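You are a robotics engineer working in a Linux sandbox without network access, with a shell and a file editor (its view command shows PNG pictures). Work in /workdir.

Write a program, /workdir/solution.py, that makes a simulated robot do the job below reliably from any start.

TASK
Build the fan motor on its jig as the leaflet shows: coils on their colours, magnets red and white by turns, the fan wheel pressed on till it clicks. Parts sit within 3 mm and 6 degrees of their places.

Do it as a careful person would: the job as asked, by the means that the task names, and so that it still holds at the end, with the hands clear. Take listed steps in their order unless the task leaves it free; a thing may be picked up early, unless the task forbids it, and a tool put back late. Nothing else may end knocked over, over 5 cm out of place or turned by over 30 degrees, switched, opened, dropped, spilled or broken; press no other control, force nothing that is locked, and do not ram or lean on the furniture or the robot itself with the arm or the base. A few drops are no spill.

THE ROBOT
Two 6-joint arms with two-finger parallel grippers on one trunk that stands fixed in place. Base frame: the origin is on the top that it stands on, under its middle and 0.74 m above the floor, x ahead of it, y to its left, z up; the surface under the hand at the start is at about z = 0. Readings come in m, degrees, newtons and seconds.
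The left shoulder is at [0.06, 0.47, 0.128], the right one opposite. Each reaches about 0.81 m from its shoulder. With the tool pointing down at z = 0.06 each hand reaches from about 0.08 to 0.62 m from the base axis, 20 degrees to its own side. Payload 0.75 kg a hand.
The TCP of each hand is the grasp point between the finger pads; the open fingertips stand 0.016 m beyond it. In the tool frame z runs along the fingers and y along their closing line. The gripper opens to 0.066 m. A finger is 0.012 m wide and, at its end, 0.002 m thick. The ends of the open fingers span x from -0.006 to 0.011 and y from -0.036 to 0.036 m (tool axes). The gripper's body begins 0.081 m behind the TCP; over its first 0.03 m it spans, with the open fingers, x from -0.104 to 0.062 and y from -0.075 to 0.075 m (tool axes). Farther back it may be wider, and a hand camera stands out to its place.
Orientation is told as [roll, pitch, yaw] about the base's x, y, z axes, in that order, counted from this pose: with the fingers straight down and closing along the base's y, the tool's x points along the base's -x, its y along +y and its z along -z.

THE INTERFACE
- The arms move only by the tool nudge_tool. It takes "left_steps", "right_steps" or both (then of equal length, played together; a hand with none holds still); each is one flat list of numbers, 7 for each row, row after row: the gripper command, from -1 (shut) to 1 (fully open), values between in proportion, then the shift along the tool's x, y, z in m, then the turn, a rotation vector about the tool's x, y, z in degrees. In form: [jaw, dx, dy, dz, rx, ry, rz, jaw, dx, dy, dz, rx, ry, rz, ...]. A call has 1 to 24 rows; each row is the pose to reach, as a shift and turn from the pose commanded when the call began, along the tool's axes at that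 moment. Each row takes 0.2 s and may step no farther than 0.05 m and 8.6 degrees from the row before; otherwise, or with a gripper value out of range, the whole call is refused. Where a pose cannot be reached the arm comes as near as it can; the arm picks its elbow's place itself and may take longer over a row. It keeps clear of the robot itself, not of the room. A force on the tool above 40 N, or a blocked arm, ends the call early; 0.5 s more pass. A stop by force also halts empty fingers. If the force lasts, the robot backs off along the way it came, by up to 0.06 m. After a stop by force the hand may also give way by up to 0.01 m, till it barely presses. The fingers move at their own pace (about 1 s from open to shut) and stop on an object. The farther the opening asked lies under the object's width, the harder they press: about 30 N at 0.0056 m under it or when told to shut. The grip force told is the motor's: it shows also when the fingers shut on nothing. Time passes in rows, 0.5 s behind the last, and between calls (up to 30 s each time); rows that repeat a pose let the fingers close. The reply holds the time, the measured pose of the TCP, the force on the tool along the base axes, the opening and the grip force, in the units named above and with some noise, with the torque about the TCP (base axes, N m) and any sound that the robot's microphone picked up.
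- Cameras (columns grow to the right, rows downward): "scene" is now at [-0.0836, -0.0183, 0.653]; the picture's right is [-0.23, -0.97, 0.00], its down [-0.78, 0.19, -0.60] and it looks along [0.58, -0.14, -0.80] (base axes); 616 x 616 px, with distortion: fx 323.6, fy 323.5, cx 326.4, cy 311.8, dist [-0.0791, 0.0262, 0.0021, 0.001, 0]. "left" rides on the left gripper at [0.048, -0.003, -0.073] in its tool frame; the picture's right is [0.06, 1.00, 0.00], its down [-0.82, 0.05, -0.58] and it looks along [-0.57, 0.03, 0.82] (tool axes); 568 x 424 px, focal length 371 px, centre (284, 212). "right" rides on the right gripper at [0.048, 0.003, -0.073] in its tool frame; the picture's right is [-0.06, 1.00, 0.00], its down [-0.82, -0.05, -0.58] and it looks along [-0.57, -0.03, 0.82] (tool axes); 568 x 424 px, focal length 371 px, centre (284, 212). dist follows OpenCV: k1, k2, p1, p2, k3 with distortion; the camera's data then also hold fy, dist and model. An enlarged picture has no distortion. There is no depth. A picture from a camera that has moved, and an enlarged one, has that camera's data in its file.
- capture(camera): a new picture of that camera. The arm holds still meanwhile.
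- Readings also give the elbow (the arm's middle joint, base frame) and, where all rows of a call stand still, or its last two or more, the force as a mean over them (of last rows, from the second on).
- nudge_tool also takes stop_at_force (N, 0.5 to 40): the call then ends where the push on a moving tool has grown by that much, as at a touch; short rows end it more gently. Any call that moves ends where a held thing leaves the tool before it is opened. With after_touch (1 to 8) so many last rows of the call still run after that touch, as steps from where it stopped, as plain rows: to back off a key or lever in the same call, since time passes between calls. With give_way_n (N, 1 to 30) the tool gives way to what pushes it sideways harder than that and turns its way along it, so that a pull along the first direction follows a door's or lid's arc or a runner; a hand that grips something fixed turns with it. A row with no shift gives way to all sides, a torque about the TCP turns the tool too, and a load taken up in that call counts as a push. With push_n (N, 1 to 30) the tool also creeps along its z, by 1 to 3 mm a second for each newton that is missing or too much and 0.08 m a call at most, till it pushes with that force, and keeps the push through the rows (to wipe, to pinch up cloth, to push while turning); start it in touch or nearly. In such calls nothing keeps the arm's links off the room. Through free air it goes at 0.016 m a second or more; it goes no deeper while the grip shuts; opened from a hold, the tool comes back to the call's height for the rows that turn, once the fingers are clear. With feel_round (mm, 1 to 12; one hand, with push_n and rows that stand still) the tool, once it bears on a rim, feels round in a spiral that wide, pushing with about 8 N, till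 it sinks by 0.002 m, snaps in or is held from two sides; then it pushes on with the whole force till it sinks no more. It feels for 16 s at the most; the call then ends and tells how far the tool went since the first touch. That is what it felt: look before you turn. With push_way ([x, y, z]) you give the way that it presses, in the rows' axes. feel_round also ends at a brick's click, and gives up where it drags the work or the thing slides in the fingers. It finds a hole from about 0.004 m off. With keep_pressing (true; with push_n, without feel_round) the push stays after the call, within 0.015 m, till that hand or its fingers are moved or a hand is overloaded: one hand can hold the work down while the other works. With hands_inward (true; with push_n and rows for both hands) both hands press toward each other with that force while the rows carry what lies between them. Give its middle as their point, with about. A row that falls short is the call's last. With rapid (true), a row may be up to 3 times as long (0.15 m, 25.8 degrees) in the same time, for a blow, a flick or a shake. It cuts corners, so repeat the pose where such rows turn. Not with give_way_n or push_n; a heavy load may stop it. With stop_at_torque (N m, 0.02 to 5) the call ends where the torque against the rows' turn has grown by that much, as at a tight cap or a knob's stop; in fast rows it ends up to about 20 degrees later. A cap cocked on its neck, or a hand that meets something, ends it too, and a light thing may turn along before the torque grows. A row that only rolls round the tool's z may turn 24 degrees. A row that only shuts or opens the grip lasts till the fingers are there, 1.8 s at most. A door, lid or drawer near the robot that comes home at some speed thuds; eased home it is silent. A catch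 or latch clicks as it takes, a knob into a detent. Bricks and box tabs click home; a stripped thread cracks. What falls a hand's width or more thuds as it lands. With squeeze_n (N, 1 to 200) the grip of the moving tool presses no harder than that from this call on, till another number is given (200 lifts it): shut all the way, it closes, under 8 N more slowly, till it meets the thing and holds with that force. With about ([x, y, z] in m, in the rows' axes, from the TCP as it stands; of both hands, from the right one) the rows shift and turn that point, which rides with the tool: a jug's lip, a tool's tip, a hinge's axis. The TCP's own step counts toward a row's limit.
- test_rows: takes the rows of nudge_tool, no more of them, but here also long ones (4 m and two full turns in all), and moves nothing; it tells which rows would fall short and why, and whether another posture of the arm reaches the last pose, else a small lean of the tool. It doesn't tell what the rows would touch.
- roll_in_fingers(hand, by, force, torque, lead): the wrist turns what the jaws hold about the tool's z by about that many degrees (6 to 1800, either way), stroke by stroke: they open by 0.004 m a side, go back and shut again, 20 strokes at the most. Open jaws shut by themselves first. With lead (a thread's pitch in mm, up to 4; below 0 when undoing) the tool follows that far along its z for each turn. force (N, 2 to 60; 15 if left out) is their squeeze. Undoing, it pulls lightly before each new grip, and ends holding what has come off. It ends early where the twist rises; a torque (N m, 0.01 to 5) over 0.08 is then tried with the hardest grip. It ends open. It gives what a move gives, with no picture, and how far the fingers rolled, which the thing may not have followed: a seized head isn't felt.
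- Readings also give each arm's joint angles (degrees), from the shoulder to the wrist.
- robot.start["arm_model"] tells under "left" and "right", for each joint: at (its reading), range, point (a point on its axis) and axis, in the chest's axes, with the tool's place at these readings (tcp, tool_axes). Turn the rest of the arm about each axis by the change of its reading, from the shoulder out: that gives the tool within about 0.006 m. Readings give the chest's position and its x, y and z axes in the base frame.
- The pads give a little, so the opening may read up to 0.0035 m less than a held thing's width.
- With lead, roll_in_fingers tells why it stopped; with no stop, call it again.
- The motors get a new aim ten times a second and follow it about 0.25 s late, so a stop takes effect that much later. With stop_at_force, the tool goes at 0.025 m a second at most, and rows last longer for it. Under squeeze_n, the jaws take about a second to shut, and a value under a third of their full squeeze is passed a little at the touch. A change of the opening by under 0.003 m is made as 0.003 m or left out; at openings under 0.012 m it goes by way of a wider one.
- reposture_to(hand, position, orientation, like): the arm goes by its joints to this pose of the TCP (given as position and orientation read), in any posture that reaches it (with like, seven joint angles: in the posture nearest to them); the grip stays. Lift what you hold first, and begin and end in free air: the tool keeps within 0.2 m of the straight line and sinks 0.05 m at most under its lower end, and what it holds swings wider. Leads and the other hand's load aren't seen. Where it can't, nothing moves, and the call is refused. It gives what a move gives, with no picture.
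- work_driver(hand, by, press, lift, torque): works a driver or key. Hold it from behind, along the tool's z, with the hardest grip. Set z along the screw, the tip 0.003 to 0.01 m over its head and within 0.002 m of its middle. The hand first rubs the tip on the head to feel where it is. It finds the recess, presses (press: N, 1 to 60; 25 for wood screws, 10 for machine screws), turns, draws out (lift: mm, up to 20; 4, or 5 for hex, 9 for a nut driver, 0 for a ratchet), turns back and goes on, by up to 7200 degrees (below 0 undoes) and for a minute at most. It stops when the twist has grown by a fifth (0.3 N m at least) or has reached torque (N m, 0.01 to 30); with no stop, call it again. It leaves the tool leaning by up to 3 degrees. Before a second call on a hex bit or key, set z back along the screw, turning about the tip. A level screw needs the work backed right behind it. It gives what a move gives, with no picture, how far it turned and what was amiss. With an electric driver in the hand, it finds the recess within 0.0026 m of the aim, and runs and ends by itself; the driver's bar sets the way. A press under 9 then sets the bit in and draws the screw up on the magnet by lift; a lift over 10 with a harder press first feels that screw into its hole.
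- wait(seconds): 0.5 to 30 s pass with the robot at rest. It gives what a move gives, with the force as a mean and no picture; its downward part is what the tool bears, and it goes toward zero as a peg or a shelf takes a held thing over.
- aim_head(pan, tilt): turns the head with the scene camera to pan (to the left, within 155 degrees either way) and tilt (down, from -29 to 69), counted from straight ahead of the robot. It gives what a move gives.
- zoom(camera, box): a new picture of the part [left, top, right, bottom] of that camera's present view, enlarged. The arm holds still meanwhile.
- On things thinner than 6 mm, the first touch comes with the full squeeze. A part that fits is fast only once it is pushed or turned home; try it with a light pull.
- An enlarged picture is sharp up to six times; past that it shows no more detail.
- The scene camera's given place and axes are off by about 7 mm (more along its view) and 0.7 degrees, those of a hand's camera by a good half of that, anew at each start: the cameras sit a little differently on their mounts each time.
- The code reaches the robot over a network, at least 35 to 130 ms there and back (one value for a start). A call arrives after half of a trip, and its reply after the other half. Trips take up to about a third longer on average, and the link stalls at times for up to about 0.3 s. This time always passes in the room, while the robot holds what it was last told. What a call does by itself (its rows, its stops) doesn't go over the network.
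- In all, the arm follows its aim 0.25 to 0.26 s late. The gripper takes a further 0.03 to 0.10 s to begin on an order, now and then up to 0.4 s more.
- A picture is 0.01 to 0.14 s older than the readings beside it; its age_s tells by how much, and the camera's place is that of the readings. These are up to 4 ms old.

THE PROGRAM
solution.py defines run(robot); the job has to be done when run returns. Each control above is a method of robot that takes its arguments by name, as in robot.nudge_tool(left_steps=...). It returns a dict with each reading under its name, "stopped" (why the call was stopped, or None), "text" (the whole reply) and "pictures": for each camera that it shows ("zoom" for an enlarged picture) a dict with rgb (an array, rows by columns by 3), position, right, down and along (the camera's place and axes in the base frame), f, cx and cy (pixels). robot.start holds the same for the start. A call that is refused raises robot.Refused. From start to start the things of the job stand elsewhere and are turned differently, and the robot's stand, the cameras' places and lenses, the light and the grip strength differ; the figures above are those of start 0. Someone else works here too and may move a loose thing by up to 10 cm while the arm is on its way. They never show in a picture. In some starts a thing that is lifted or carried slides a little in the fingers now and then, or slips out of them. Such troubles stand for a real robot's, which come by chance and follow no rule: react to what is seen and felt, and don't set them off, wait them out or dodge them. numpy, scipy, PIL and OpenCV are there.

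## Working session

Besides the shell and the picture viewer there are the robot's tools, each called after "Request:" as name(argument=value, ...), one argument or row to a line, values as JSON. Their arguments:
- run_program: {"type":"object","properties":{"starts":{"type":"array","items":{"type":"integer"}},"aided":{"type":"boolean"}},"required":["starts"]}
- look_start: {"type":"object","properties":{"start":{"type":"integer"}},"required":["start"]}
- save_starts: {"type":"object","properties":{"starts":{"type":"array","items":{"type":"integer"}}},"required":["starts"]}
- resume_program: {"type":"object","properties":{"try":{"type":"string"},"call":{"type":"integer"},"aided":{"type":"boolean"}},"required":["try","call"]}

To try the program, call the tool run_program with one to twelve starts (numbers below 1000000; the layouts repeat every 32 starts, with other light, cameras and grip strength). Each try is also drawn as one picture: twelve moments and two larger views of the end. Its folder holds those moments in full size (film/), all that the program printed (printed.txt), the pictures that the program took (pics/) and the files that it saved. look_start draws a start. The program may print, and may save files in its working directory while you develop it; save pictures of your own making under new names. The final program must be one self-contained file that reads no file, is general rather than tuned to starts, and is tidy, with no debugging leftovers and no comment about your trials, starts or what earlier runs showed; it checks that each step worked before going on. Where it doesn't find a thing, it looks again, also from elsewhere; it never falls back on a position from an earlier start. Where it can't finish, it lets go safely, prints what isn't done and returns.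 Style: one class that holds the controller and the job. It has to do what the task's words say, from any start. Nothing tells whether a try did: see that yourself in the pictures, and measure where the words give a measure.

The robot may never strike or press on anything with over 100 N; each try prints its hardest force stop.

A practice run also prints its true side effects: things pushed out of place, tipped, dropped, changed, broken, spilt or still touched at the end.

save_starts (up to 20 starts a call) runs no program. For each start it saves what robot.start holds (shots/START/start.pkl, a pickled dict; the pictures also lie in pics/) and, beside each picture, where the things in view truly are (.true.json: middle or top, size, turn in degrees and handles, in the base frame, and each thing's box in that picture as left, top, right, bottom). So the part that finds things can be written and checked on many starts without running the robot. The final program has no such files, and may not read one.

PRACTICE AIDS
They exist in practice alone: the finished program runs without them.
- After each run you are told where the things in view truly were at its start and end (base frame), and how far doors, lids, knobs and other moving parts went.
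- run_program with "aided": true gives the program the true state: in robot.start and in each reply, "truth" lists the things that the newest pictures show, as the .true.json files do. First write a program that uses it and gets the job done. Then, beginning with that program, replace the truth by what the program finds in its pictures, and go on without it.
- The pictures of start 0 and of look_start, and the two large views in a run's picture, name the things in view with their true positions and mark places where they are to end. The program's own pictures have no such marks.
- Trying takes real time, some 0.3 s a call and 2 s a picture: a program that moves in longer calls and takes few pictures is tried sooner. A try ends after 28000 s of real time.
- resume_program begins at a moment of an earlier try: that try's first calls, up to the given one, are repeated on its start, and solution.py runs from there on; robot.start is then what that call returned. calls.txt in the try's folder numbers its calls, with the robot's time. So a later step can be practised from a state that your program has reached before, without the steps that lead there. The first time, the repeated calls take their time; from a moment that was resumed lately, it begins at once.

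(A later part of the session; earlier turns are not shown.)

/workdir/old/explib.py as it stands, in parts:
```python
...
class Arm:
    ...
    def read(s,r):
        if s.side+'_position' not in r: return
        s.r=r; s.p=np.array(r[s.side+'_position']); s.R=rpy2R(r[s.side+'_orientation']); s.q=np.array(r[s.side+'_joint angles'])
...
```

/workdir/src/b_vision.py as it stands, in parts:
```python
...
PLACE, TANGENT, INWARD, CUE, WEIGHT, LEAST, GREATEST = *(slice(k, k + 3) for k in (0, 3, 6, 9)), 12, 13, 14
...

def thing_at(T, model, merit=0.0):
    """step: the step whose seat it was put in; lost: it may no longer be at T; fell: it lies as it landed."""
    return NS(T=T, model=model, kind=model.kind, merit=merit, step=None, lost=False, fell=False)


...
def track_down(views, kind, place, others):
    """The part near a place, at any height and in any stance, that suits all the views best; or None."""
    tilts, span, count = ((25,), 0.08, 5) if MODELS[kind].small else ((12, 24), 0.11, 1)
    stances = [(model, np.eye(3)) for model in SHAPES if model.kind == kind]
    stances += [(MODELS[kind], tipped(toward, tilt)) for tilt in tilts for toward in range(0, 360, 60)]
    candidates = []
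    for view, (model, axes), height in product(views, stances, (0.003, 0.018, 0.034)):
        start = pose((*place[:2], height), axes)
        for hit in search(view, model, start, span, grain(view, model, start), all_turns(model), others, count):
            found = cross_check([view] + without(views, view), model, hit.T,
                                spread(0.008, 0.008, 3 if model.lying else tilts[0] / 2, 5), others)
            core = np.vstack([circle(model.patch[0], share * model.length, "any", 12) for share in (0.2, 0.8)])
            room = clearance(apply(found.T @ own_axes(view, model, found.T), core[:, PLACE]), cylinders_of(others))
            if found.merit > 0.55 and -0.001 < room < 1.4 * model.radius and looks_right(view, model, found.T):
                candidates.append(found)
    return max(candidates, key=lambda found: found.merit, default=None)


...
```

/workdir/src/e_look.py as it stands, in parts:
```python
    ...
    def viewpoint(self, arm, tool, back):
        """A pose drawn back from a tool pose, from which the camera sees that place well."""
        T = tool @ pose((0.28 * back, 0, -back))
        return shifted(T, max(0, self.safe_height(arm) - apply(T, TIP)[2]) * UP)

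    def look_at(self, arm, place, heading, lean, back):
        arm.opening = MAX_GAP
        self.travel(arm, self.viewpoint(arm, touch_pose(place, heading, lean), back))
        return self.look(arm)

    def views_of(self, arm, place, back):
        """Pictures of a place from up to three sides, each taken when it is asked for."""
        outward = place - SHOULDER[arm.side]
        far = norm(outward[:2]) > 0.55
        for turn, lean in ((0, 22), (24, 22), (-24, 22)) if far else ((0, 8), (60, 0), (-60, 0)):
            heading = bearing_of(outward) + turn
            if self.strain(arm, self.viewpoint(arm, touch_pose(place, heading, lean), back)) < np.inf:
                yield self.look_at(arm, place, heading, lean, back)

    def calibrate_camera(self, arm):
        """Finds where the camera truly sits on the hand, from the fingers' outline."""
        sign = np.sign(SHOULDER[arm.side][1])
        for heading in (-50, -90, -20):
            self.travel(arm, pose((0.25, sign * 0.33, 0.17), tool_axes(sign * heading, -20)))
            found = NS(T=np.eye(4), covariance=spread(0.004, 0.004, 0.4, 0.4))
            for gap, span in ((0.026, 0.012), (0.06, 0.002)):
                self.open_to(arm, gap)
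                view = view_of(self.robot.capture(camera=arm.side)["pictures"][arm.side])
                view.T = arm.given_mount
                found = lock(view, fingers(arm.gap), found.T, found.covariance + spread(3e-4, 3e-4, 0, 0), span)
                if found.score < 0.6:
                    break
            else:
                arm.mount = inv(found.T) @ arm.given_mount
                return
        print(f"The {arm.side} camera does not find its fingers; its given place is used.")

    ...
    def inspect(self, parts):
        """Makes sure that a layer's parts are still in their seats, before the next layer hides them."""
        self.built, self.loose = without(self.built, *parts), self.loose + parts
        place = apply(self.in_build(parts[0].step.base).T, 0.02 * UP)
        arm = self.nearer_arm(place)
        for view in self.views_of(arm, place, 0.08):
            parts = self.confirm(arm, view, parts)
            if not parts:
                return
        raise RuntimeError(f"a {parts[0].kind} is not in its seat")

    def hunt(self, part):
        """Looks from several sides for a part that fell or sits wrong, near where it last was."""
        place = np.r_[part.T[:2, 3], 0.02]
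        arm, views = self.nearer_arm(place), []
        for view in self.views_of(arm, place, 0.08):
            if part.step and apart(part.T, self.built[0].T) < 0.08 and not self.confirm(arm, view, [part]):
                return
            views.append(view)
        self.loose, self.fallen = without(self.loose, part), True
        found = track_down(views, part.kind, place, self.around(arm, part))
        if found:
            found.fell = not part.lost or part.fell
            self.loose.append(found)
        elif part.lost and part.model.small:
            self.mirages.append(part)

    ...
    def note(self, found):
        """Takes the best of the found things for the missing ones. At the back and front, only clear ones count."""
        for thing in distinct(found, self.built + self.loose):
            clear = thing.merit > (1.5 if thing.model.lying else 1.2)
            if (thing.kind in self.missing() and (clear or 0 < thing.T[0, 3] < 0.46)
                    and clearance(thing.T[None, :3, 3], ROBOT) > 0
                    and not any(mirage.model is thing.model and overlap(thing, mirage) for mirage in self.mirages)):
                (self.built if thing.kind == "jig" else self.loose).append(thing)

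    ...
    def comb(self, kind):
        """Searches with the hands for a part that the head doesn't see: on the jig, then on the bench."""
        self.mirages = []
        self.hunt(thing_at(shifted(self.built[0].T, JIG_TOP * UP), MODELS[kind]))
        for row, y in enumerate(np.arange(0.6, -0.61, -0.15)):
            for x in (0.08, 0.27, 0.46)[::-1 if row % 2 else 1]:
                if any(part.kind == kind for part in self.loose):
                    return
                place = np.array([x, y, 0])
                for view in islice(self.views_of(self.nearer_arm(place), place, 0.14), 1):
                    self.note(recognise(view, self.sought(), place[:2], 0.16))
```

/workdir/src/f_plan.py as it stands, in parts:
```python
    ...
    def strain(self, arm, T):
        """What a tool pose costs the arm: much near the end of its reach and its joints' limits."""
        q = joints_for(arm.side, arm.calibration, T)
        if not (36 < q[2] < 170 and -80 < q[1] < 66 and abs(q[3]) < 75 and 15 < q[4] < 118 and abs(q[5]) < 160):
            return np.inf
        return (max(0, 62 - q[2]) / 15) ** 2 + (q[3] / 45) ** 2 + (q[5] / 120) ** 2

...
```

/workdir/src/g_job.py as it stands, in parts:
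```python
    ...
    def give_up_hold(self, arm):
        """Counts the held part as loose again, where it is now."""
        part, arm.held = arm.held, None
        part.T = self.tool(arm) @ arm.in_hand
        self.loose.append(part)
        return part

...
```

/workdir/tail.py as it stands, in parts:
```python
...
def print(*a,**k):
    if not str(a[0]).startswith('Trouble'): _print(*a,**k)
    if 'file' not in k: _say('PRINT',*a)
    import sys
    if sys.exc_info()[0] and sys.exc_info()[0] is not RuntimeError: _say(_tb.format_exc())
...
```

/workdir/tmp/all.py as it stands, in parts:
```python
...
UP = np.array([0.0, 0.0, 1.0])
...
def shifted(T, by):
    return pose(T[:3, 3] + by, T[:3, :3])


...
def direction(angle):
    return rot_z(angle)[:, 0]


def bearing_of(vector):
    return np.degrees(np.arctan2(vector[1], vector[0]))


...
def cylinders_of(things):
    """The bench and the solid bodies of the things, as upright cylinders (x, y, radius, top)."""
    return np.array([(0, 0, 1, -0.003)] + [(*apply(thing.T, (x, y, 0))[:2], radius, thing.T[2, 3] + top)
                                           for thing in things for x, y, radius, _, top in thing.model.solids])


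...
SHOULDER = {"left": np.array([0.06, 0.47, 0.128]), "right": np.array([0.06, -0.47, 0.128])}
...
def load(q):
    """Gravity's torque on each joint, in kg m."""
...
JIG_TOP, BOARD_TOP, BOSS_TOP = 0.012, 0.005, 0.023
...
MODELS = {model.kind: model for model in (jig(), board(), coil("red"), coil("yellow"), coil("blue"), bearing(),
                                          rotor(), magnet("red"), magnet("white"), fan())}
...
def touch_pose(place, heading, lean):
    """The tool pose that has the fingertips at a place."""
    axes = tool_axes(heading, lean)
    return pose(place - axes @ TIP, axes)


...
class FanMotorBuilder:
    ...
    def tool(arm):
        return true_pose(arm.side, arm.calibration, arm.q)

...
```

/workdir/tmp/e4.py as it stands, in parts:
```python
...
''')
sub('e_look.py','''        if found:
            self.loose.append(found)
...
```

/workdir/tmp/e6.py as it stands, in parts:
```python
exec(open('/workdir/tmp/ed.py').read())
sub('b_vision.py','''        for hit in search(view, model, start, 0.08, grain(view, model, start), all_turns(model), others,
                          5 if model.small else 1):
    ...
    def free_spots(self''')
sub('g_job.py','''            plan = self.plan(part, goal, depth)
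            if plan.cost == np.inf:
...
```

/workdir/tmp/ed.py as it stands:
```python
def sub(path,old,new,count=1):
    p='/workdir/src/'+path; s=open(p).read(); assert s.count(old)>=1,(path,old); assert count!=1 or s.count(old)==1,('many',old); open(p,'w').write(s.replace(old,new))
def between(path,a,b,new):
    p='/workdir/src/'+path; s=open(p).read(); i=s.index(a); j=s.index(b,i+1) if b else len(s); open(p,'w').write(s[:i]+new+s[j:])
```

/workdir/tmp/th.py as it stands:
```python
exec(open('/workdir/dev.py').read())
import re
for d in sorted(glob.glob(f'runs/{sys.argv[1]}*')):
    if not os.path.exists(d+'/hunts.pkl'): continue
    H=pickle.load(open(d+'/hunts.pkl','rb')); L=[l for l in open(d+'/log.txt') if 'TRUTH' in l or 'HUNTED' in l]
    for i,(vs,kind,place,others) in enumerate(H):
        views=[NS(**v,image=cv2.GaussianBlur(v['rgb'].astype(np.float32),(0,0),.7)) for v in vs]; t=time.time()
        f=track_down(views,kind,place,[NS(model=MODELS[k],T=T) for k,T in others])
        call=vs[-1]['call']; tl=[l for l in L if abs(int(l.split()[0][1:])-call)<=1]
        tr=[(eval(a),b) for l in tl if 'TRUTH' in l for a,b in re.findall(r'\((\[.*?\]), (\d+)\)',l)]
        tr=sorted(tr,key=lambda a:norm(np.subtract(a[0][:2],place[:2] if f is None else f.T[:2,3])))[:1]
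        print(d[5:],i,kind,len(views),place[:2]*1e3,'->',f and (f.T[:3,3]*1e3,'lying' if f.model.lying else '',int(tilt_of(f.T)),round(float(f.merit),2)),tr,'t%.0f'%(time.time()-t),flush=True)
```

Request:
run_program(
  starts=[192,193,194,196,197,198,200,202],
  aided=true,
)

```text
start 192: the program ran to its end; ended at 1052 s after 854 calls; force stops 0; side effects: none; picture: runs/032_start192/film.png
truly, at the start (base frame, m): stator board middle [0.17, -0.012, 0.017], turned 92.0 degrees; red coil middle [0.341, 0.045, 0.008], turned -57.0 degrees; yellow coil middle [0.444, 0.068, 0.008], turned -79.0 degrees; blue coil middle [0.307, 0.183, 0.008], turned 11.0 degrees; red coil middle [0.291, 0.229, 0.008], turned -114.0 degrees; yellow coil middle [0.352, 0.147, 0.008], turned 53.0 degrees; blue coil middle [0.245, 0.194, 0.008], turned -102.0 degrees; red coil middle [0.486, 0.287, 0.008], turned 32.0 degrees; yellow coil middle [0.233, 0.296, 0.008], turned -66.0 degrees; blue coil middle [0.318, 0.335, 0.008], turned -37.0 degrees; double row bearing middle [0.349, 0.29, 0.006], turned 116.0 degrees; rotor disc middle [0.136, -0.235, 0.014], turned 36.0 degrees; red magnet middle [0.166, -0.342, 0.007], turned 170.0 degrees; white magnet middle [0.169, -0.536, 0.007], turned -168.0 degrees; red magnet middle [0.21, -0.417, 0.007], turned -76.0 degrees; white magnet middle [0.277, -0.397, 0.007], turned -77.0 degrees
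truly, at the end (base frame, m): stator board middle [0.34, -0.1, 0.029], turned -90.0 degrees; red coil middle [0.302, -0.099, 0.025], turned -47.0 degrees; yellow coil middle [0.375, -0.112, 0.025], turned -89.0 degrees; blue coil middle [0.376, -0.087, 0.025], turned 2.0 degrees; red coil middle [0.358, -0.067, 0.025], turned -120.0 degrees; yellow coil middle [0.311, -0.124, 0.025], turned 141.0 degrees; blue coil middle [0.333, -0.138, 0.025], turned 148.0 degrees; red coil middle [0.359, -0.132, 0.025], turned 4.0 degrees; yellow coil middle [0.333, -0.062, 0.025], turned -66.0 degrees; blue coil middle [0.311, -0.075, 0.025], turned -124.0 degrees; double row bearing middle [0.34, -0.1, 0.041], turned 88.0 degrees; rotor disc middle [0.34, -0.1, 0.048], turned 31.0 degrees; red magnet middle [0.339, -0.063, 0.045], turned -180.0 degrees; red magnet middle [0.307, -0.121, 0.045], turned -37.0 degrees; white magnet middle [0.306, -0.083, 0.045], turned -48.0 degrees; red magnet middle [0.373, -0.119, 0.045], turned 13.0 degrees
The fan motor is built.
t=1411 built 20 clicked True notseated 12 setdown 3

start 193: the program ran to its end; ended at 1498 s after 1317 calls; force stops 0; side effects: none; picture: runs/032_start193/film.png
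truly, at the start (base frame, m): stator board middle [0.251, 0.119, 0.017], turned -124.0 degrees; red coil middle [0.28, 0.365, 0.008], turned -90.0 degrees; yellow coil middle [0.366, 0.131, 0.008], turned 120.0 degrees; blue coil middle [0.479, 0.149, 0.008], turned 85.0 degrees; red coil middle [0.288, 0.301, 0.008], turned 171.0 degrees; yellow coil middle [0.343, 0.347, 0.008], turned -96.0 degrees; blue coil middle [0.224, 0.258, 0.008], turned 132.0 degrees; red coil middle [0.356, 0.406, 0.008], turned 53.0 degrees; yellow coil middle [0.232, 0.388, 0.008], turned -8.0 degrees; blue coil middle [0.155, 0.295, 0.008], turned -16.0 degrees; double row bearing middle [0.25, -0.186, 0.006], turned 146.0 degrees; rotor disc middle [0.127, -0.16, 0.014], turned 162.0 degrees; red magnet middle [0.264, -0.402, 0.007], turned -133.0 degrees; white magnet middle [0.052, -0.345, 0.007], turned -84.0 degrees; red magnet middle [0.426, -0.361, 0.007], turned -98.0 degrees; white magnet middle [0.233, -0.46, 0.007], turned -41.0 degrees
truly, at the end (base frame, m): stator board middle [0.34, -0.05, 0.029], turned -90.0 degrees; yellow coil middle [0.311, -0.075, 0.025], turned -143.0 degrees; red coil middle [0.358, -0.017, 0.025], turned 52.0 degrees; rotor disc middle [0.34, -0.05, 0.048], turned 150.0 degrees; red magnet middle [0.307, -0.07, 0.045], turned -105.0 degrees; white magnet middle [0.374, -0.031, 0.045], turned 132.0 degrees; red magnet middle [0.373, -0.069, 0.045], turned -71.0 degrees; white magnet middle [0.34, -0.087, 0.045], turned -8.0 degrees; red magnet middle [0.341, -0.013, 0.045], turned -46.0 degrees; white magnet middle [0.308, -0.031, 0.045], turned -59.0 degrees; fan wheel middle [0.362, -0.151, 0.033], turned -83.0 degrees; parts bin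 middle [0.695, 0.48, 0.035], turned -91.0 degrees; parts bin middle [0.695, -0.58, 0.035], turned -91.0 degrees
Not done: 1 x fan wheel on the rotor disc, fan wheel pressed home.
t=1990 built 19 clicked False notseated 12 setdown 1

start 194: the program ran to its end; ended at 1033 s after 855 calls; force stops 0; side effects: none; picture: runs/032_start194/film.png
truly, at the start (base frame, m): stator board middle [0.152, 0.198, 0.017], turned 5.0 degrees; red coil middle [0.331, 0.252, 0.008], turned 109.0 degrees; yellow coil middle [0.257, 0.178, 0.008], turned 31.0 degrees; blue coil middle [0.411, 0.207, 0.008], turned 81.0 degrees; red coil middle [0.29, 0.222, 0.008], turned 164.0 degrees; yellow coil middle [0.414, 0.346, 0.008], turned 5.0 degrees; blue coil middle [0.293, 0.378, 0.008], turned -130.0 degrees; red coil middle [0.386, 0.421, 0.008], turned -85.0 degrees; yellow coil middle [0.236, 0.369, 0.008], turned -150.0 degrees; blue coil middle [0.27, 0.424, 0.008], turned -71.0 degrees; double row bearing middle [0.023, 0.282, 0.006], turned -26.0 degrees; rotor disc middle [0.166, 0.011, 0.014], turned -136.0 degrees; red magnet middle [0.156, -0.265, 0.007], turned 84.0 degrees; white magnet middle [0.22, -0.302, 0.007], turned 3.0 degrees; red magnet middle [0.247, -0.215, 0.007], turned -110.0 degrees; white magnet middle [0.22, -0.357, 0.007], turned 68.0 degrees
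truly, at the end (base frame, m): stator board middle [0.34, -0.001, 0.029], turned -90.0 degrees; red coil middle [0.302, -0.001, 0.025], turned 144.0 degrees; yellow coil middle [0.311, -0.025, 0.025], turned -34.0 degrees; blue coil middle [0.312, 0.024, 0.025], turned 139.0 degrees; rotor disc middle [0.34, -0.001, 0.048], turned -151.0 degrees; red magnet middle [0.308, 0.018, 0.045], turned 71.0 degrees; white magnet middle [0.308, -0.02, 0.045], turned 6.0 degrees; red magnet middle [0.374, 0.017, 0.045], turned -96.0 degrees; white magnet middle [0.373, -0.021, 0.045], turned 49.0 degrees; red magnet middle [0.34, -0.04, 0.045], turned -89.0 degrees; white magnet middle [0.341, 0.037, 0.045], turned -162.0 degrees; fan wheel middle [0.34, -0.001, 0.065], turned -171.0 degrees; parts bin middle [0.695, -0.53, 0.035], turned -91.0 degrees; parts bin middle [0.695, 0.53, 0.035], turned -91.0 degrees
The fan motor is built.
t=1380 built 20 clicked True notseated 15 setdown 1

start 196: the program ran to its end; ended at 1435 s after 1256 calls; force stops 0; side effects: none; picture: runs/032_start196/film.png
truly, at the start (base frame, m): stator board middle [0.373, 0.06, 0.017], turned -59.0 degrees; red coil middle [0.195, 0.129, 0.008], turned -2.0 degrees; yellow coil middle [0.2, 0.198, 0.008], turned -127.0 degrees; blue coil middle [0.286, 0.211, 0.008], turned 121.0 degrees; red coil middle [0.371, 0.208, 0.008], turned -22.0 degrees; yellow coil middle [0.369, 0.268, 0.008], turned -15.0 degrees; blue coil middle [0.19, 0.254, 0.008], turned -79.0 degrees; red coil middle [0.463, 0.3, 0.008], turned -20.0 degrees; yellow coil middle [0.116, 0.258, 0.008], turned -116.0 degrees; blue coil middle [0.325, 0.312, 0.008], turned -123.0 degrees; double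 row bearing middle [0.196, -0.021, 0.006], turned -19.0 degrees; rotor disc middle [0.528, -0.406, 0.014], turned 92.0 degrees; red magnet middle [0.179, -0.351, 0.007], turned -53.0 degrees; white magnet middle [0.31, -0.497, 0.007], turned -119.0 degrees; red magnet middle [0.273, -0.439, 0.007], turned -78.0 degrees; white magnet middle [0.323, -0.554, 0.007], turned 29.0 degrees
truly, at the end (base frame, m): stator board middle [0.341, -0.1, 0.029], turned -90.0 degrees; red coil middle [0.303, -0.1, 0.025], turned -1.0 degrees; yellow coil middle [0.311, -0.124, 0.025], turned 16.0 degrees; blue coil middle [0.312, -0.076, 0.025], turned 147.0 degrees; rotor disc middle [0.341, -0.1, 0.048], turned 151.0 degrees; red magnet middle [0.308, -0.081, 0.045], turned -44.0 degrees; white magnet middle [0.374, -0.118, 0.045], turned -100.0 degrees; red magnet middle [0.373, -0.079, 0.045], turned -49.0 degrees; white magnet middle [0.34, -0.062, 0.045], turned 89.0 degrees; red magnet middle [0.341, -0.137, 0.045], turned -49.0 degrees; white magnet middle [0.309, -0.119, 0.045], turned -150.0 degrees; fan wheel middle [0.364, -0.198, 0.033], turned -12.0 degrees; parts bin middle [0.695, 0.43, 0.035], turned -91.0 degrees; parts bin middle [0.695, -0.63, 0.035], turned -91.0 degrees
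Not done: 1 x fan wheel on the rotor disc, fan wheel pressed home.
t=1932 built 19 clicked False notseated 9 setdown 2

start 197: the program ran to its end; ended at 1629 s after 1241 calls; force stops 0; side effects: none; picture: runs/032_start197/film.png
truly, at the start (base frame, m): stator board middle [0.192, 0.066, 0.017], turned -152.0 degrees; red coil middle [0.378, 0.101, 0.008], turned 84.0 degrees; yellow coil middle [0.351, 0.155, 0.008], turned 141.0 degrees; blue coil middle [0.276, 0.197, 0.008], turned 74.0 degrees; red coil middle [0.345, 0.356, 0.008], turned -96.0 degrees; yellow coil middle [0.326, 0.282, 0.008], turned 171.0 degrees; blue coil middle [0.073, 0.241, 0.008], turned -130.0 degrees; red coil middle [0.465, 0.455, 0.008], turned -80.0 degrees; yellow coil middle [0.239, 0.441, 0.008], turned -86.0 degrees; blue coil middle [0.286, 0.484, 0.008], turned 14.0 degrees; double row bearing middle [0.269, -0.158, 0.006], turned -27.0 degrees; rotor disc middle [0.087, -0.134, 0.014], turned -135.0 degrees; red magnet middle [0.305, -0.206, 0.007], turned 24.0 degrees; white magnet middle [0.188, -0.405, 0.007], turned 141.0 degrees; red magnet middle [0.231, -0.28, 0.007], turned -117.0 degrees; white magnet middle [0.268, -0.372, 0.007], turned -21.0 degrees
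truly, at the end (base frame, m): stator board middle [0.34, 0.0, 0.029], turned -90.0 degrees; blue coil middle [0.31, 0.025, 0.025], turned -117.0 degrees; rotor disc middle [0.339, 0.001, 0.048], turned -149.0 degrees; red magnet middle [0.306, -0.019, 0.045], turned 15.0 degrees; red magnet middle [0.338, 0.039, 0.045], turned -108.0 degrees; white magnet middle [0.305, 0.019, 0.045], turned 10.0 degrees; fan wheel middle [0.35, -0.017, 0.071], turned 20.0 degrees; parts bin middle [0.695, -0.53, 0.035], turned -91.0 degrees; parts bin middle [0.695, 0.53, 0.035], turned -91.0 degrees; fan motor leaflet middle [0.556, 0.13, 0.133], turned -93.0 degrees
Not done: 2 x red magnet on the rotor disc, 2 x white magnet on the rotor disc, 1 x fan wheel on the rotor disc, fan wheel pressed home.
t=2273 built 15 clicked False notseated 39 setdown 1

start 198: the program ran to its end; ended at 1437 s after 1272 calls; force stops 0; side effects: fm magnet broken; picture: runs/032_start198/film.png
truly, at the start (base frame, m): stator board middle [0.429, 0.205, 0.017], turned 67.0 degrees; red coil middle [0.199, 0.158, 0.008], turned 146.0 degrees; yellow coil middle [0.246, 0.107, 0.008], turned -106.0 degrees; blue coil middle [0.227, 0.241, 0.008], turned 30.0 degrees; red coil middle [0.346, 0.336, 0.008], turned 113.0 degrees; yellow coil middle [0.312, 0.19, 0.008], turned -103.0 degrees; blue coil middle [0.248, 0.305, 0.008], turned 175.0 degrees; red coil middle [0.457, 0.35, 0.008], turned -123.0 degrees; yellow coil middle [0.236, 0.354, 0.008], turned -27.0 degrees; blue coil middle [0.231, 0.463, 0.008], turned 99.0 degrees; double row bearing middle [0.398, -0.128, 0.006], turned -169.0 degrees; rotor disc middle [0.154, -0.119, 0.014], turned -29.0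 degrees; red magnet middle [0.141, -0.236, 0.007], turned 6.0 degrees; white magnet middle [0.274, -0.276, 0.007], turned -73.0 degrees; red magnet middle [0.233, -0.308, 0.007], turned 2.0 degrees; white magnet middle [0.142, -0.314, 0.007], turned 176.0 degrees
truly, at the end (base frame, m): stator board middle [0.29, -0.049, 0.029], turned -89.0 degrees; red coil middle [0.253, -0.05, 0.025], turned 143.0 degrees; blue coil middle [0.261, -0.025, 0.025], turned -11.0 degrees; rotor disc middle [0.29, -0.05, 0.048], turned -29.0 degrees; red magnet middle [-11.2, 7.393, -60.74], turned 178.0 degrees; white magnet middle [0.274, -0.276, 0.007], turned -73.0 degrees; red magnet middle [0.289, -0.012, 0.045], turned 12.0 degrees; white magnet middle [0.142, -0.314, 0.007], turned 176.0 degrees; red magnet middle [0.257, -0.069, 0.045], turned -173.0 degrees; white magnet middle [0.335, -0.416, 0.007], turned 51.0 degrees; fan wheel middle [0.376, -0.219, 0.013], turned -97.0 degrees; parts bin middle [0.645, 0.48, 0.035], turned -91.0 degrees; parts bin middle [0.645, -0.58, 0.035], turned -91.0 degrees
Not done: 1 x red magnet on the rotor disc, 3 x white magnet on the rotor disc, 1 x fan wheel on the rotor disc, fan wheel pressed home.
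t=1801 built 15 clicked False notseated 6 setdown 2

start 200: the program ran to its end; ended at 831 s after 780 calls; force stops 0; side effects: none; picture: runs/032_start200/film.png
truly, at the start (base frame, m): stator board middle [0.518, 0.142, 0.017], turned 33.0 degrees; red coil middle [0.138, 0.02, 0.008], turned -4.0 degrees; yellow coil middle [0.196, 0.164, 0.008], turned -149.0 degrees; blue coil middle [0.244, 0.087, 0.008], turned -171.0 degrees; red coil middle [0.382, 0.14, 0.008], turned -104.0 degrees; yellow coil middle [0.351, 0.205, 0.008], turned -11.0 degrees; blue coil middle [0.111, 0.189, 0.008], turned 177.0 degrees; red coil middle [0.436, 0.246, 0.008], turned -85.0 degrees; yellow coil middle [0.074, 0.265, 0.008], turned 147.0 degrees; blue coil middle [0.296, 0.217, 0.008], turned 132.0 degrees; double row bearing middle [0.256, -0.239, 0.006], turned -74.0 degrees; rotor disc middle [0.503, -0.491, 0.014], turned -89.0 degrees; red magnet middle [0.156, -0.341, 0.007], turned -58.0 degrees; white magnet middle [0.18, -0.455, 0.007], turned 64.0 degrees; red magnet middle [0.279, -0.44, 0.007], turned -52.0 degrees; white magnet middle [0.279, -0.538, 0.007], turned 87.0 degrees
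truly, at the end (base frame, m): stator board middle [0.34, -0.099, 0.029], turned -90.0 degrees; red coil middle [0.301, -0.1, 0.025], turned -13.0 degrees; yellow coil middle [0.375, -0.113, 0.025], turned -179.0 degrees; blue coil middle [0.333, -0.137, 0.025], turned 109.0 degrees; red coil middle [0.358, -0.132, 0.025], turned -123.0 degrees; yellow coil middle [0.311, -0.124, 0.025], turned -39.0 degrees; blue coil middle [0.31, -0.075, 0.025], turned 157.0 degrees; red coil middle [0.359, -0.066, 0.025], turned -105.0 degrees; yellow coil middle [0.333, -0.062, 0.025], turned -172.0 degrees; blue coil middle [0.375, -0.086, 0.025], turned 131.0 degrees; rotor disc middle [0.339, -0.099, 0.048], turned -31.0 degrees; red magnet middle [0.306, -0.117, 0.045], turned -14.0 degrees; white magnet middle [0.306, -0.08, 0.045], turned 175.0 degrees; red magnet middle [0.34, -0.061, 0.045], turned 134.0 degrees; fan wheel middle [0.339, -0.099, 0.065], turned 88.0 degrees; fan motor leaflet middle [0.579, -0.295, 0.133], turned -67.0 degrees
The fan motor is built.
t=1082 built 20 clicked True notseated 6 setdown 0

start 202: the program ran to its end; ended at 1080 s after 1006 calls; force stops 0; side effects: none; picture: runs/032_start202/film.png
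truly, at the start (base frame, m): stator board middle [0.411, 0.137, 0.017], turned 78.0 degrees; red coil middle [0.297, 0.185, 0.008], turned -99.0 degrees; yellow coil middle [0.24, 0.209, 0.008], turned -113.0 degrees; blue coil middle [0.35, 0.261, 0.008], turned -66.0 degrees; red coil middle [0.281, 0.273, 0.008], turned -122.0 degrees; yellow coil middle [0.363, 0.314, 0.008], turned -93.0 degrees; blue coil middle [0.155, 0.235, 0.008], turned 59.0 degrees; red coil middle [0.375, 0.354, 0.008], turned -93.0 degrees; yellow coil middle [0.107, 0.237, 0.008], turned -42.0 degrees; blue coil middle [0.196, 0.375, 0.008], turned -72.0 degrees; double row bearing middle [0.147, -0.058, 0.006], turned -36.0 degrees; rotor disc middle [0.299, -0.254, 0.014], turned 159.0 degrees; red magnet middle [0.107, -0.233, 0.007], turned -59.0 degrees; white magnet middle [0.309, -0.395, 0.007], turned -68.0 degrees; red magnet middle [0.253, -0.429, 0.007], turned 83.0 degrees; white magnet middle [0.174, -0.374, 0.007], turned -96.0 degrees
truly, at the end (base frame, m): stator board middle [0.34, -0.05, 0.029], turned -90.0 degrees; red coil middle [0.359, -0.082, 0.025], turned 89.0 degrees; yellow coil middle [0.334, -0.012, 0.025], turned -73.0 degrees; blue coil middle [0.376, -0.037, 0.025], turned -86.0 degrees; red coil middle [0.359, -0.016, 0.025], turned -122.0 degrees; yellow coil middle [0.376, -0.063, 0.025], turned -158.0 degrees; blue coil middle [0.334, -0.087, 0.025], turned 99.0 degrees; red coil middle [0.303, -0.05, 0.025], turned -142.0 degrees; yellow coil middle [0.311, -0.074, 0.025], turned -33.0 degrees; blue coil middle [0.311, -0.026, 0.025], turned -161.0 degrees; rotor disc middle [0.341, -0.05, 0.048], turned -153.0 degrees; red magnet middle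 [0.343, -0.012, 0.045], turned -58.0 degrees; white magnet middle [0.31, -0.03, 0.045], turned -27.0 degrees; red magnet middle [0.307, -0.067, 0.045], turned 152.0 degrees; white magnet middle [0.351, -0.076, 0.053], turned -154.0 degrees; red magnet middle [0.373, -0.07, 0.045], turned -175.0 degrees
Not done: 1 x white magnet on the rotor disc, 1 x fan wheel on the rotor disc, fan wheel pressed home.
t=1619 built 18 clicked False notseated 9 setdown 0
```

```bash
cd /workdir; for s in 193 196 197 198 202; do echo "=== $s"; grep -E "DROPPED|HUNTED|PRINT|COMBED|STAND|SETDOWN" runs/032_start$s/log.txt | grep -v "slipped out" | cut -c1-190; done
```

```text
=== 193
#53 DROPPED stator board 5 7 [-11 24 55]
#64 HUNTED stator board [321 -25 56] -> [('[295.4 36.5 13.2]', '', 2, 14, 0.94, [([0.304, 0.037, 0.031], [0.0, 0.062], -87.0, 15)])]  t=335
#425 DROPPED bearing 4 6 [-15 -24 67]
#434 HUNTED bearing [317 -69 67] -> [('[287.5 -113.8 10.2]', '', 0, 3, 1.08, [([0.296, -0.117, 0.018], [0.012, 0.024], 128.0, 0)])]  t=787
#495 DROPPED rotor disc 7 9 [-23 -15 66]
#504 HUNTED rotor disc [309 -59 67] -> [('[243.4 -89.8 12.9]', '', 58, 15, 0.85, [([0.249, -0.093, 0.026], [-0.003, 0.055], 147.0, 15)])]  t=993
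#526 SETDOWN rotor disc [170 -160]
#773 DROPPED fan wheel 4 6 [5 -28 84]
#783 HUNTED fan wheel [336 -74 84] -> []  t=1366
#822 HUNTED fan wheel [331 -47 12] -> []  t=1429
#889 COMBED fan wheel 73 ['fan wheel']
#889 PRINT Trouble: no fan wheel is to be seen.
#929 HUNTED fan wheel [331 -47 12] -> []  t=1556
#995 COMBED fan wheel 72 ['fan wheel']
#995 PRINT Trouble: no fan wheel is to be seen.
#1035 HUNTED fan wheel [331 -47 12] -> []  t=1678
#1102 COMBED fan wheel 73 ['fan wheel']
#1102 PRINT Trouble: no fan wheel is to be seen.
#1142 HUNTED fan wheel [331 -47 12] -> []  t=1802
#1208 COMBED fan wheel 72 ['fan wheel']
#1208 PRINT Trouble: no fan wheel is to be seen.
#1248 HUNTED fan wheel [331 -47 12] -> []  t=1922
#1315 COMBED fan wheel 73 ['fan wheel']
#1315 PRINT Trouble: no fan wheel is to be seen.
#1317 PRINT Not done: 1 x fan wheel on the rotor disc, fan wheel pressed home.
#1317 PRINT t=1990 built 19 clicked False notseated 12 setdown 1
=== 196
#52 DROPPED stator board 4 6 [7 29 60]
#62 HUNTED stator board [360 -77 60] -> [('[370.3 -22.0 11.6]', '', 14, 0, 0.94, [([0.356, -0.018, 0.029], [0.012, 0.047], -75.0, 0)])]  t=336
#207 DROPPED yellow coil 7 13 [-14 122 69]
#216 HUNTED yellow coil [339 17 69] -> []  t=586
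#228 STAND UP yellow coil [415.1 164.7 0.0] 160
#238 SETDOWN yellow coil [410 160]
#473 DROPPED rotor disc 12 13 [-1 3 68]
#482 HUNTED rotor disc [352 -102 68] -> [('[385.2 -183.1 18.0]', '', 0, 21, 0.94, [([0.373, -0.183, 0.031], [-0.009, 0.07], 151.0, 21)])]  t=991
#502 SETDOWN rotor disc [220 -250]
#720 DROPPED fan wheel 5 6 [0 2 83]
#729 HUNTED fan wheel [354 -102 83] -> []  t=1323
#768 HUNTED fan wheel [353 -105 12] -> []  t=1385
#832 COMBED fan wheel 70 ['fan wheel']
#832 PRINT Trouble: no fan wheel is to be seen.
#872 HUNTED fan wheel [353 -105 12] -> []  t=1503
#937 COMBED fan wheel 71 ['fan wheel']
#937 PRINT Trouble: no fan wheel is to be seen.
#977 HUNTED fan wheel [353 -105 12] -> []  t=1622
#1044 COMBED fan wheel 73 ['fan wheel']
#1044 PRINT Trouble: no fan wheel is to be seen.
#1084 HUNTED fan wheel [353 -105 12] -> []  t=1749
#1150 COMBED fan wheel 72 ['fan wheel']
#1150 PRINT Trouble: no fan wheel is to be seen.
#1190 HUNTED fan wheel [353 -105 12] -> []  t=1863
#1254 COMBED fan wheel 70 ['fan wheel']
#1254 PRINT Trouble: no fan wheel is to be seen.
#1256 PRINT Not done: 1 x fan wheel on the rotor disc, fan wheel pressed home.
#1256 PRINT t=1932 built 19 clicked False notseated 9 setdown 2
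=== 197
#43 PRINT Trouble: the stator board is not where it was seen.
#50 HUNTED stator board [204 65 -0] -> [('[166.7 117.7 -0.2]', '', -63, 0, 0.96, [([0.153, 0.119, 0.017], [0.0, 0.035], -153.0, 0)])]  t=342
#499 DROPPED rotor disc 9 10 [-2 -0 67]
#508 HUNTED rotor disc [349 -3 67] -> [('[261.6 -27.7 15.0]', '', 53, 19, 0.93, [([0.247, -0.028, 0.029], [-0.004, 0.063], -157.0, 19)])]  t=920
#529 SETDOWN rotor disc [170 -80]
#580 PRINT Trouble: the rotor disc is not seen in its seat.
#584 HUNTED rotor disc [351 -3 34] -> [] built t=1051
#783 DROPPED fan wheel 5 7 [11 -20 83]
#792 HUNTED fan wheel [363 -23 84] -> []  t=1326
#822 DROPPED fan wheel 4 5 [-4 2 86]
#831 HUNTED fan wheel [348 -1 86] -> []  t=1395
#868 PRINT Trouble: a red magnet is not in its seat.
#872 HUNTED red magnet [351 35 37] -> [] built t=1509
#880 HUNTED red magnet [318 -22 37] -> []  t=1577
#886 HUNTED red magnet [384 -21 37] -> []  t=1639
#892 HUNTED white magnet [351 -41 37] -> []  t=1710
#900 HUNTED white magnet [384 17 37] -> []  t=1808
#938 HUNTED red magnet [351 -3 12] -> []  t=1874
#1005 COMBED red magnet 73 ['red magnet', 'red magnet', 'fan wheel']
#1005 PRINT Trouble: no red magnet is to be seen.
#1012 HUNTED white magnet [77 -625 0] -> []  t=1964
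#1020 HUNTED white magnet [89 622 0] -> []  t=1982
#1058 HUNTED red magnet [351 -3 12] -> []  t=2048
#1122 COMBED red magnet 70 ['red magnet', 'red magnet', 'fan wheel']
#1122 PRINT Trouble: no red magnet is to be seen.
#1130 HUNTED white magnet [47 661 0] -> [('[-31.6 730.1 8.3]', '', -2, 47, 0.56, [])]  t=2131
#1136 HUNTED white magnet [41 695 0] -> []  t=2144
#1174 HUNTED red magnet [351 -3 12] -> []  t=2199
#1239 COMBED red magnet 71 ['red magnet', 'red magnet', 'fan wheel']
#1239 PRINT Trouble: no red magnet is to be seen.
#1241 PRINT Not done: 2 x red magnet on the rotor disc, 2 x white magnet on the rotor disc, 1 x fan wheel on the rotor disc, fan wheel pressed home.
#1241 PRINT t=2273 built 15 clicked False notseated 39 setdown 1
=== 198
#115 DROPPED red coil 7 13 [81 119 66]
#124 HUNTED red coil [370 74 66] -> [('[351.4 93.9 -1.7]', 'lying', 155, 1, 0.74, [([0.352, 0.09, 0.01], [-0.003, 0.023], 65.0, 90)])]  t=229
#136 STAND UP red coil [351.4 93.9 -1.7] 155
#146 SETDOWN red coil [250 180]
#495 DROPPED rotor disc 4 6 [-20 -14 66]
#504 HUNTED rotor disc [268 -59 66] -> [('[200.7 -81.7 12.8]', '', 57, 14, 0.83, [([0.199, -0.085, 0.026], [-0.003, 0.055], -34.0, 15)])]  t=697
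#525 SETDOWN rotor disc [120 -140]
#584 DROPPED red magnet 7 9 [-20 11 81]
#593 HUNTED red magnet [269 -33 81] -> []  t=848
#680 HUNTED red magnet [288 -46 12] -> []  t=1014
#748 COMBED red magnet 74 ['red magnet']
#748 PRINT Trouble: no red magnet is to be seen.
#786 HUNTED red magnet [288 -46 12] -> []  t=1147
#852 COMBED red magnet 72 ['red magnet']
#852 PRINT Trouble: no red magnet is to be seen.
#890 HUNTED red magnet [288 -46 12] -> []  t=1287
#957 COMBED red magnet 73 ['red magnet']
#957 PRINT Trouble: no red magnet is to be seen.
#995 HUNTED red magnet [288 -46 12] -> []  t=1434
#1062 COMBED red magnet 73 ['red magnet']
#1062 PRINT Trouble: no red magnet is to be seen.
#1100 HUNTED red magnet [288 -46 12] -> []  t=1580
#1166 COMBED red magnet 72 ['red magnet']
#1166 PRINT Trouble: no red magnet is to be seen.
#1204 HUNTED red magnet [288 -46 12] -> []  t=1725
#1270 COMBED red magnet 72 ['red magnet']
#1270 PRINT Trouble: no red magnet is to be seen.
#1272 PRINT Not done: 1 x red magnet on the rotor disc, 3 x white magnet on the rotor disc, 1 x fan wheel on the rotor disc, fan wheel pressed home.
#1272 PRINT t=1801 built 15 clicked False notseated 6 setdown 2
=== 202
#78 PRINT Trouble: the red coil is not where it was seen.
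#86 HUNTED red coil [295 276 -0] -> [('[237.8 313.1 0.4]', '', 0, 0, 0.99, [([0.225, 0.311, 0.008], [0.0, 0.016], -135.0, 0)])]  t=172
#113 DROPPED red coil 6 8 [-39 28 65]
#124 HUNTED red coil [319 -19 66] -> []  t=336
#471 DROPPED rotor disc 6 7 [1 2 66]
#480 HUNTED rotor disc [360 -41 66] -> []  t=811
#520 HUNTED rotor disc [357 -46 12] -> [('[356.1 -138.6 16.1]', '', 11, 19, 0.94, [([0.337, -0.147, 0.03], [-0.005, 0.064], 163.0, 20)])]  t=944
#520 COMBED rotor disc 6 []
#723 DROPPED white magnet 13 14 [33 15 77]
#732 HUNTED white magnet [392 -29 77] -> []  t=1302
#764 STAND UP white magnet [93.6 -614.8 0.0] 16
#782 PRINT Trouble: no hand has a way to handle the white magnet.
#788 HUNTED white magnet [94 -615 0] -> []  t=1373
#820 STAND UP white magnet [93.4 -614.5 0.0] 16
#838 PRINT Trouble: no hand has a way to handle the white magnet.
#844 HUNTED white magnet [93 -614 0] -> []  t=1440
#876 STAND UP white magnet [93.3 -614.2 0.0] 16
#894 PRINT Trouble: no hand has a way to handle the white magnet.
#900 HUNTED white magnet [93 -614 0] -> []  t=1505
#932 STAND UP white magnet [93.3 -614.2 0.0] 16
#950 PRINT Trouble: no hand has a way to handle the white magnet.
#956 HUNTED white magnet [93 -614 0] -> []  t=1568
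#988 STAND UP white magnet [93.3 -614.2 0.0] 16
#1006 PRINT Trouble: no hand has a way to handle the white magnet.
#1006 PRINT Not done: 1 x white magnet on the rotor disc, 1 x fan wheel on the rotor disc, fan wheel pressed home.
#1006 PRINT t=1619 built 18 clicked False notseated 9 setdown 0
```

```bash
cd /workdir && cat tmp/hu.py; for s in 193 196 197 202; do grep -A1 "HUNTED" runs/032_start$s/log.txt | grep -A1 -E "fan wheel|white magnet \[392" | head -5 | cut -c1-250; done; python3 - <<'E'
import pickle
for s in (193,196,197,202,198):
    H=pickle.load(open(f'/workdir/runs/032_start{s}/hunts.pkl','rb')); print(s,[(i,h[1],h[0][-1]['call']) for i,h in enumerate(H)][:7])
E
```

```text
exec(open('/workdir/dev.py').read())
ims=[]
for a in sys.argv[1:]:
    run,i,j=a.split(':'); H=pickle.load(open(glob.glob(f'runs/{run}*')[0]+'/hunts.pkl','rb'))[int(i)]
    im=np.ascontiguousarray(H[0][int(j)]['rgb'][...,::-1]); cv2.putText(im,a[-10:]+' '+H[1],(5,415),0,.7,(255,255,255),2); ims.append(im)
montage(ims,3,'tmp/m.png',.7)
#783 HUNTED fan wheel [336 -74 84] -> []  t=1366
#783   TRUTH []
--
#822 HUNTED fan wheel [331 -47 12] -> []  t=1429
#822   TRUTH []
#729 HUNTED fan wheel [354 -102 83] -> []  t=1323
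#729   TRUTH []
--
#768 HUNTED fan wheel [353 -105 12] -> []  t=1385
#768   TRUTH []
#792 HUNTED fan wheel [363 -23 84] -> []  t=1326
#792   TRUTH [([0.414, -0.137, 0.013], 0)]
--
#831 HUNTED fan wheel [348 -1 86] -> []  t=1395
#831   TRUTH [([0.348, -0.014, 0.071], 15)]
#732 HUNTED white magnet [392 -29 77] -> []  t=1302
#732   TRUTH [([0.31, -0.03, 0.045], 0), ([0.351, -0.076, 0.053], 51)]
193 [(0, 'stator board', 64), (1, 'bearing', 434), (2, 'rotor disc', 504), (3, 'fan wheel', 783), (4, 'fan wheel', 822), (5, 'fan wheel', 929), (6, 'fan wheel', 1035)]
196 [(0, 'stator board', 62), (1, 'yellow coil', 216), (2, 'rotor disc', 482), (3, 'fan wheel', 729), (4, 'fan wheel', 768), (5, 'fan wheel', 872), (6, 'fan wheel', 977)]
197 [(0, 'stator board', 50), (1, 'rotor disc', 508), (2, 'fan wheel', 792), (3, 'fan wheel', 831), (4, 'red magnet', 880), (5, 'red magnet', 886), (6, 'white magnet', 892)]
202 [(0, 'red coil', 86), (1, 'red coil', 124), (2, 'rotor disc', 480), (3, 'rotor disc', 520), (4, 'white magnet', 732), (5, 'white magnet', 788), (6, 'white magnet', 844)]
198 [(0, 'red coil', 124), (1, 'rotor disc', 504), (2, 'red magnet', 593), (3, 'red magnet', 680), (4, 'red magnet', 786), (5, 'red magnet', 890), (6, 'red magnet', 995)]
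```

```bash
cd /workdir && python3 tmp/hu.py 032_start193:3:0 032_start193:3:1 032_start193:3:2 032_start196:3:0 032_start196:3:1 032_start196:3:2 032_start197:3:0 032_start197:3:1 032_start202:2:0 032_start202:2:1 032_start202:4:0 032_start202:4:1
```

```text
(no output)
```

View /workdir/tmp/m.png

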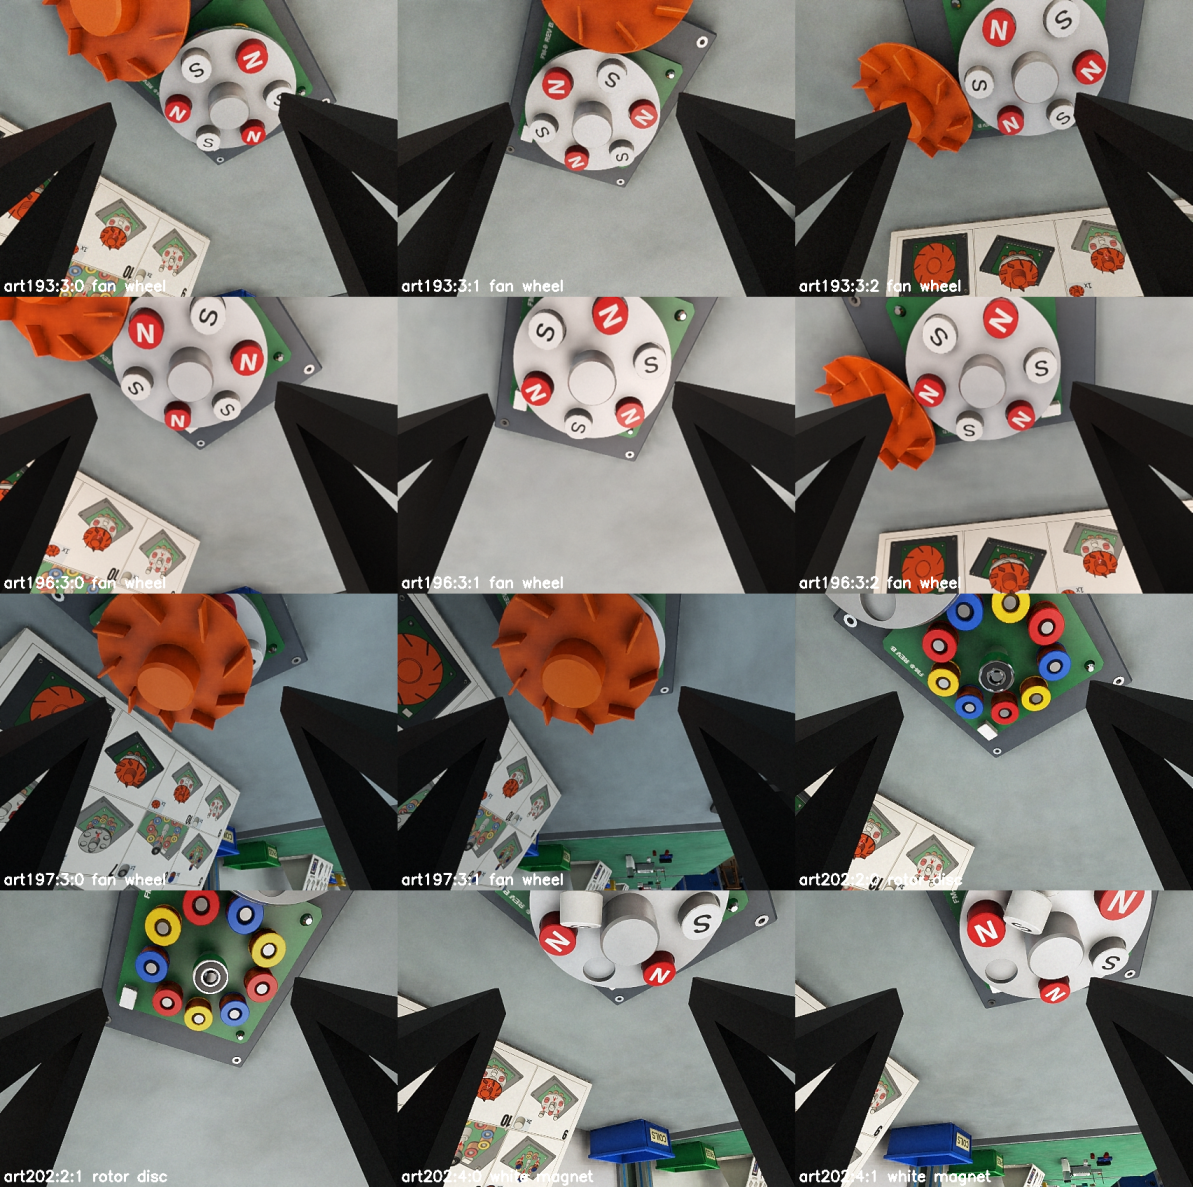

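```bash
cd /workdir && cat > tmp/e7.py <<'E'
exec(open('/workdir/tmp/ed.py').read())
sub('b_vision.py','''    candidates = []
    for view, (model, axes), height in product(views, stances, (0.003, 0.018, 0.034)):
''','''    candidates, cylinders = [], cylinders_of(others)
    for view, (model, axes), height in product(views, stances, np.arange(0.003, cylinders[:, 3].max() + 0.015, 0.015)):
''')
sub('b_vision.py','''core[:, PLACE]), cylinders_of(others))
            if found.merit > 0.55 and -0.001 < room < 1.4 * model.radius and''','''core[:, PLACE]), cylinders)
            if found.merit > 0.55 and -0.1 < room / model.radius < 1.4 and''')
between('e_look.py','    def views_of(','    def calibrate_camera','''    def views_of(self, arm, place, back, short=0.0):
        """Pictures of a place from up to three sides, each taken when it is asked for; aimed so far short of it."""
        outward = place - SHOULDER[arm.side]
        far = norm(outward[:2]) > 0.55
        for turn, lean in ((0, 22), (24, 22), (-24, 22)) if far else ((0, 8), (60, 0), (-60, 0)):
            heading = bearing_of(outward) + turn
            aim = place - short * direction(heading)
            if self.strain(arm, self.viewpoint(arm, touch_pose(aim, heading, lean), back)) < np.inf:
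                yield self.look_at(arm, aim, heading, lean, back)

''')
sub('e_look.py','''        for view in self.views_of(arm, place, 0.08):
            if part.step and''','''        back, short = (0.1, 0.015) if part.model.small else (0.16, 0.04)
        for view in self.views_of(arm, place, back, short):
            if part.step and''')
sub('e_look.py','''            found.fell = not part.lost or part.fell
            self.loose.append(found)
        elif part.lost and part.model.small:
''','''            found.fell = part.fell
            self.loose.append(found)
        elif part.model.small and not part.fell:
''')
sub('e_look.py','''        self.hunt(thing_at(shifted(self.built[0].T, JIG_TOP * UP), MODELS[kind]))
''','''        self.hunt(NS(**{**vars(thing_at(self.built[0].T, MODELS[kind])), "fell": True}))
''')
sub('e_look.py','''NS(**{**vars(thing_at(self.built[0].T, MODELS[kind])), "fell": True})''','thing_at(self.built[0].T, MODELS[kind], fell=True)')
sub('b_vision.py','def thing_at(T, model, merit=0.0):','def thing_at(T, model, merit=0.0, fell=False):')
sub('b_vision.py','lost=False, fell=False)','lost=False, fell=fell)')
sub('g_job.py','''        part.T = self.tool(arm) @ arm.in_hand
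        self.loose.append(part)''','''        part.T, part.fell = self.tool(arm) @ arm.in_hand, True
        self.loose.append(part)''')
sub('e_look.py','''At the back and front, only clear ones count."""''','''Far out, only clear ones count."""''')
sub('e_look.py','(clear or 0 < thing.T[0, 3] < 0.46)','(clear or 0 < x < 0.46 and abs(y) < 0.58)')
sub('e_look.py','''            clear = thing.merit > (1.5 if thing.model.lying else 1.2)
''','''            clear, (x, y) = thing.merit > (1.5 if thing.model.lying else 1.2), thing.T[:2, 3]
''')
sub('e_look.py','''        self.mirages = []
        self.hunt(thing_at''','''        self.hunt(thing_at''')
sub('e_look.py','''        for row, y in enumerate(np.arange(0.6''','''        self.mirages = []
        for row, y in enumerate(np.arange(0.6''')
E
python3 tmp/e7.py; sed -i 's/for i,(vs,kind,place,others) in enumerate(H):/for i,(vs,kind,place,others) in enumerate(H):\n        if len(sys.argv)>2 and str(i) not in sys.argv[2:]: continue/' tmp/th.py; (python3 tmp/th.py 032_start197 1 2 3;python3 tmp/th.py 032_start202 2 4 ) > tmp/o0.txt & sleep 1; python3 tmp/th.py 032_start193 1 3 4; python3 tmp/th.py 032_start196 3 4; wait; cat tmp/o0.txt
```

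```text
032_start193 1 bearing 3 [317.21 -69.41] -> (array([ 287.55, -113.84,   10.23]), '', 3, 1.08) [([0.296, -0.117, 0.018], '0')] t15
032_start193 3 fan wheel 3 [336.06 -73.75] -> None [] t31
032_start193 4 fan wheel 3 [331.45 -46.55] -> None [] t29
032_start196 3 fan wheel 3 [ 354.49 -102.29] -> None [] t29
032_start196 4 fan wheel 3 [ 353.04 -104.95] -> None [] t30
032_start197 1 rotor disc 3 [349.26  -2.93] -> (array([261.57, -27.69,  15.05]), '', 19, 0.93) [([0.247, -0.028, 0.029], '19')] t41
032_start197 2 fan wheel 3 [362.62 -22.89] -> None [([0.414, -0.137, 0.013], '0')] t31
032_start197 3 fan wheel 3 [348.41  -0.65] -> (array([357.67, -14.60,  59.00]), '', 14, 0.91) [([0.348, -0.014, 0.071], '15')] t29
032_start202 2 rotor disc 3 [359.51 -41.32] -> None [([0.337, -0.147, 0.03], '20')] t44
032_start202 4 white magnet 3 [391.86 -28.93] -> (array([365.48, -78.09,  47.28]), '', 37, 0.56) [([0.351, -0.076, 0.053], '51')] t18
```

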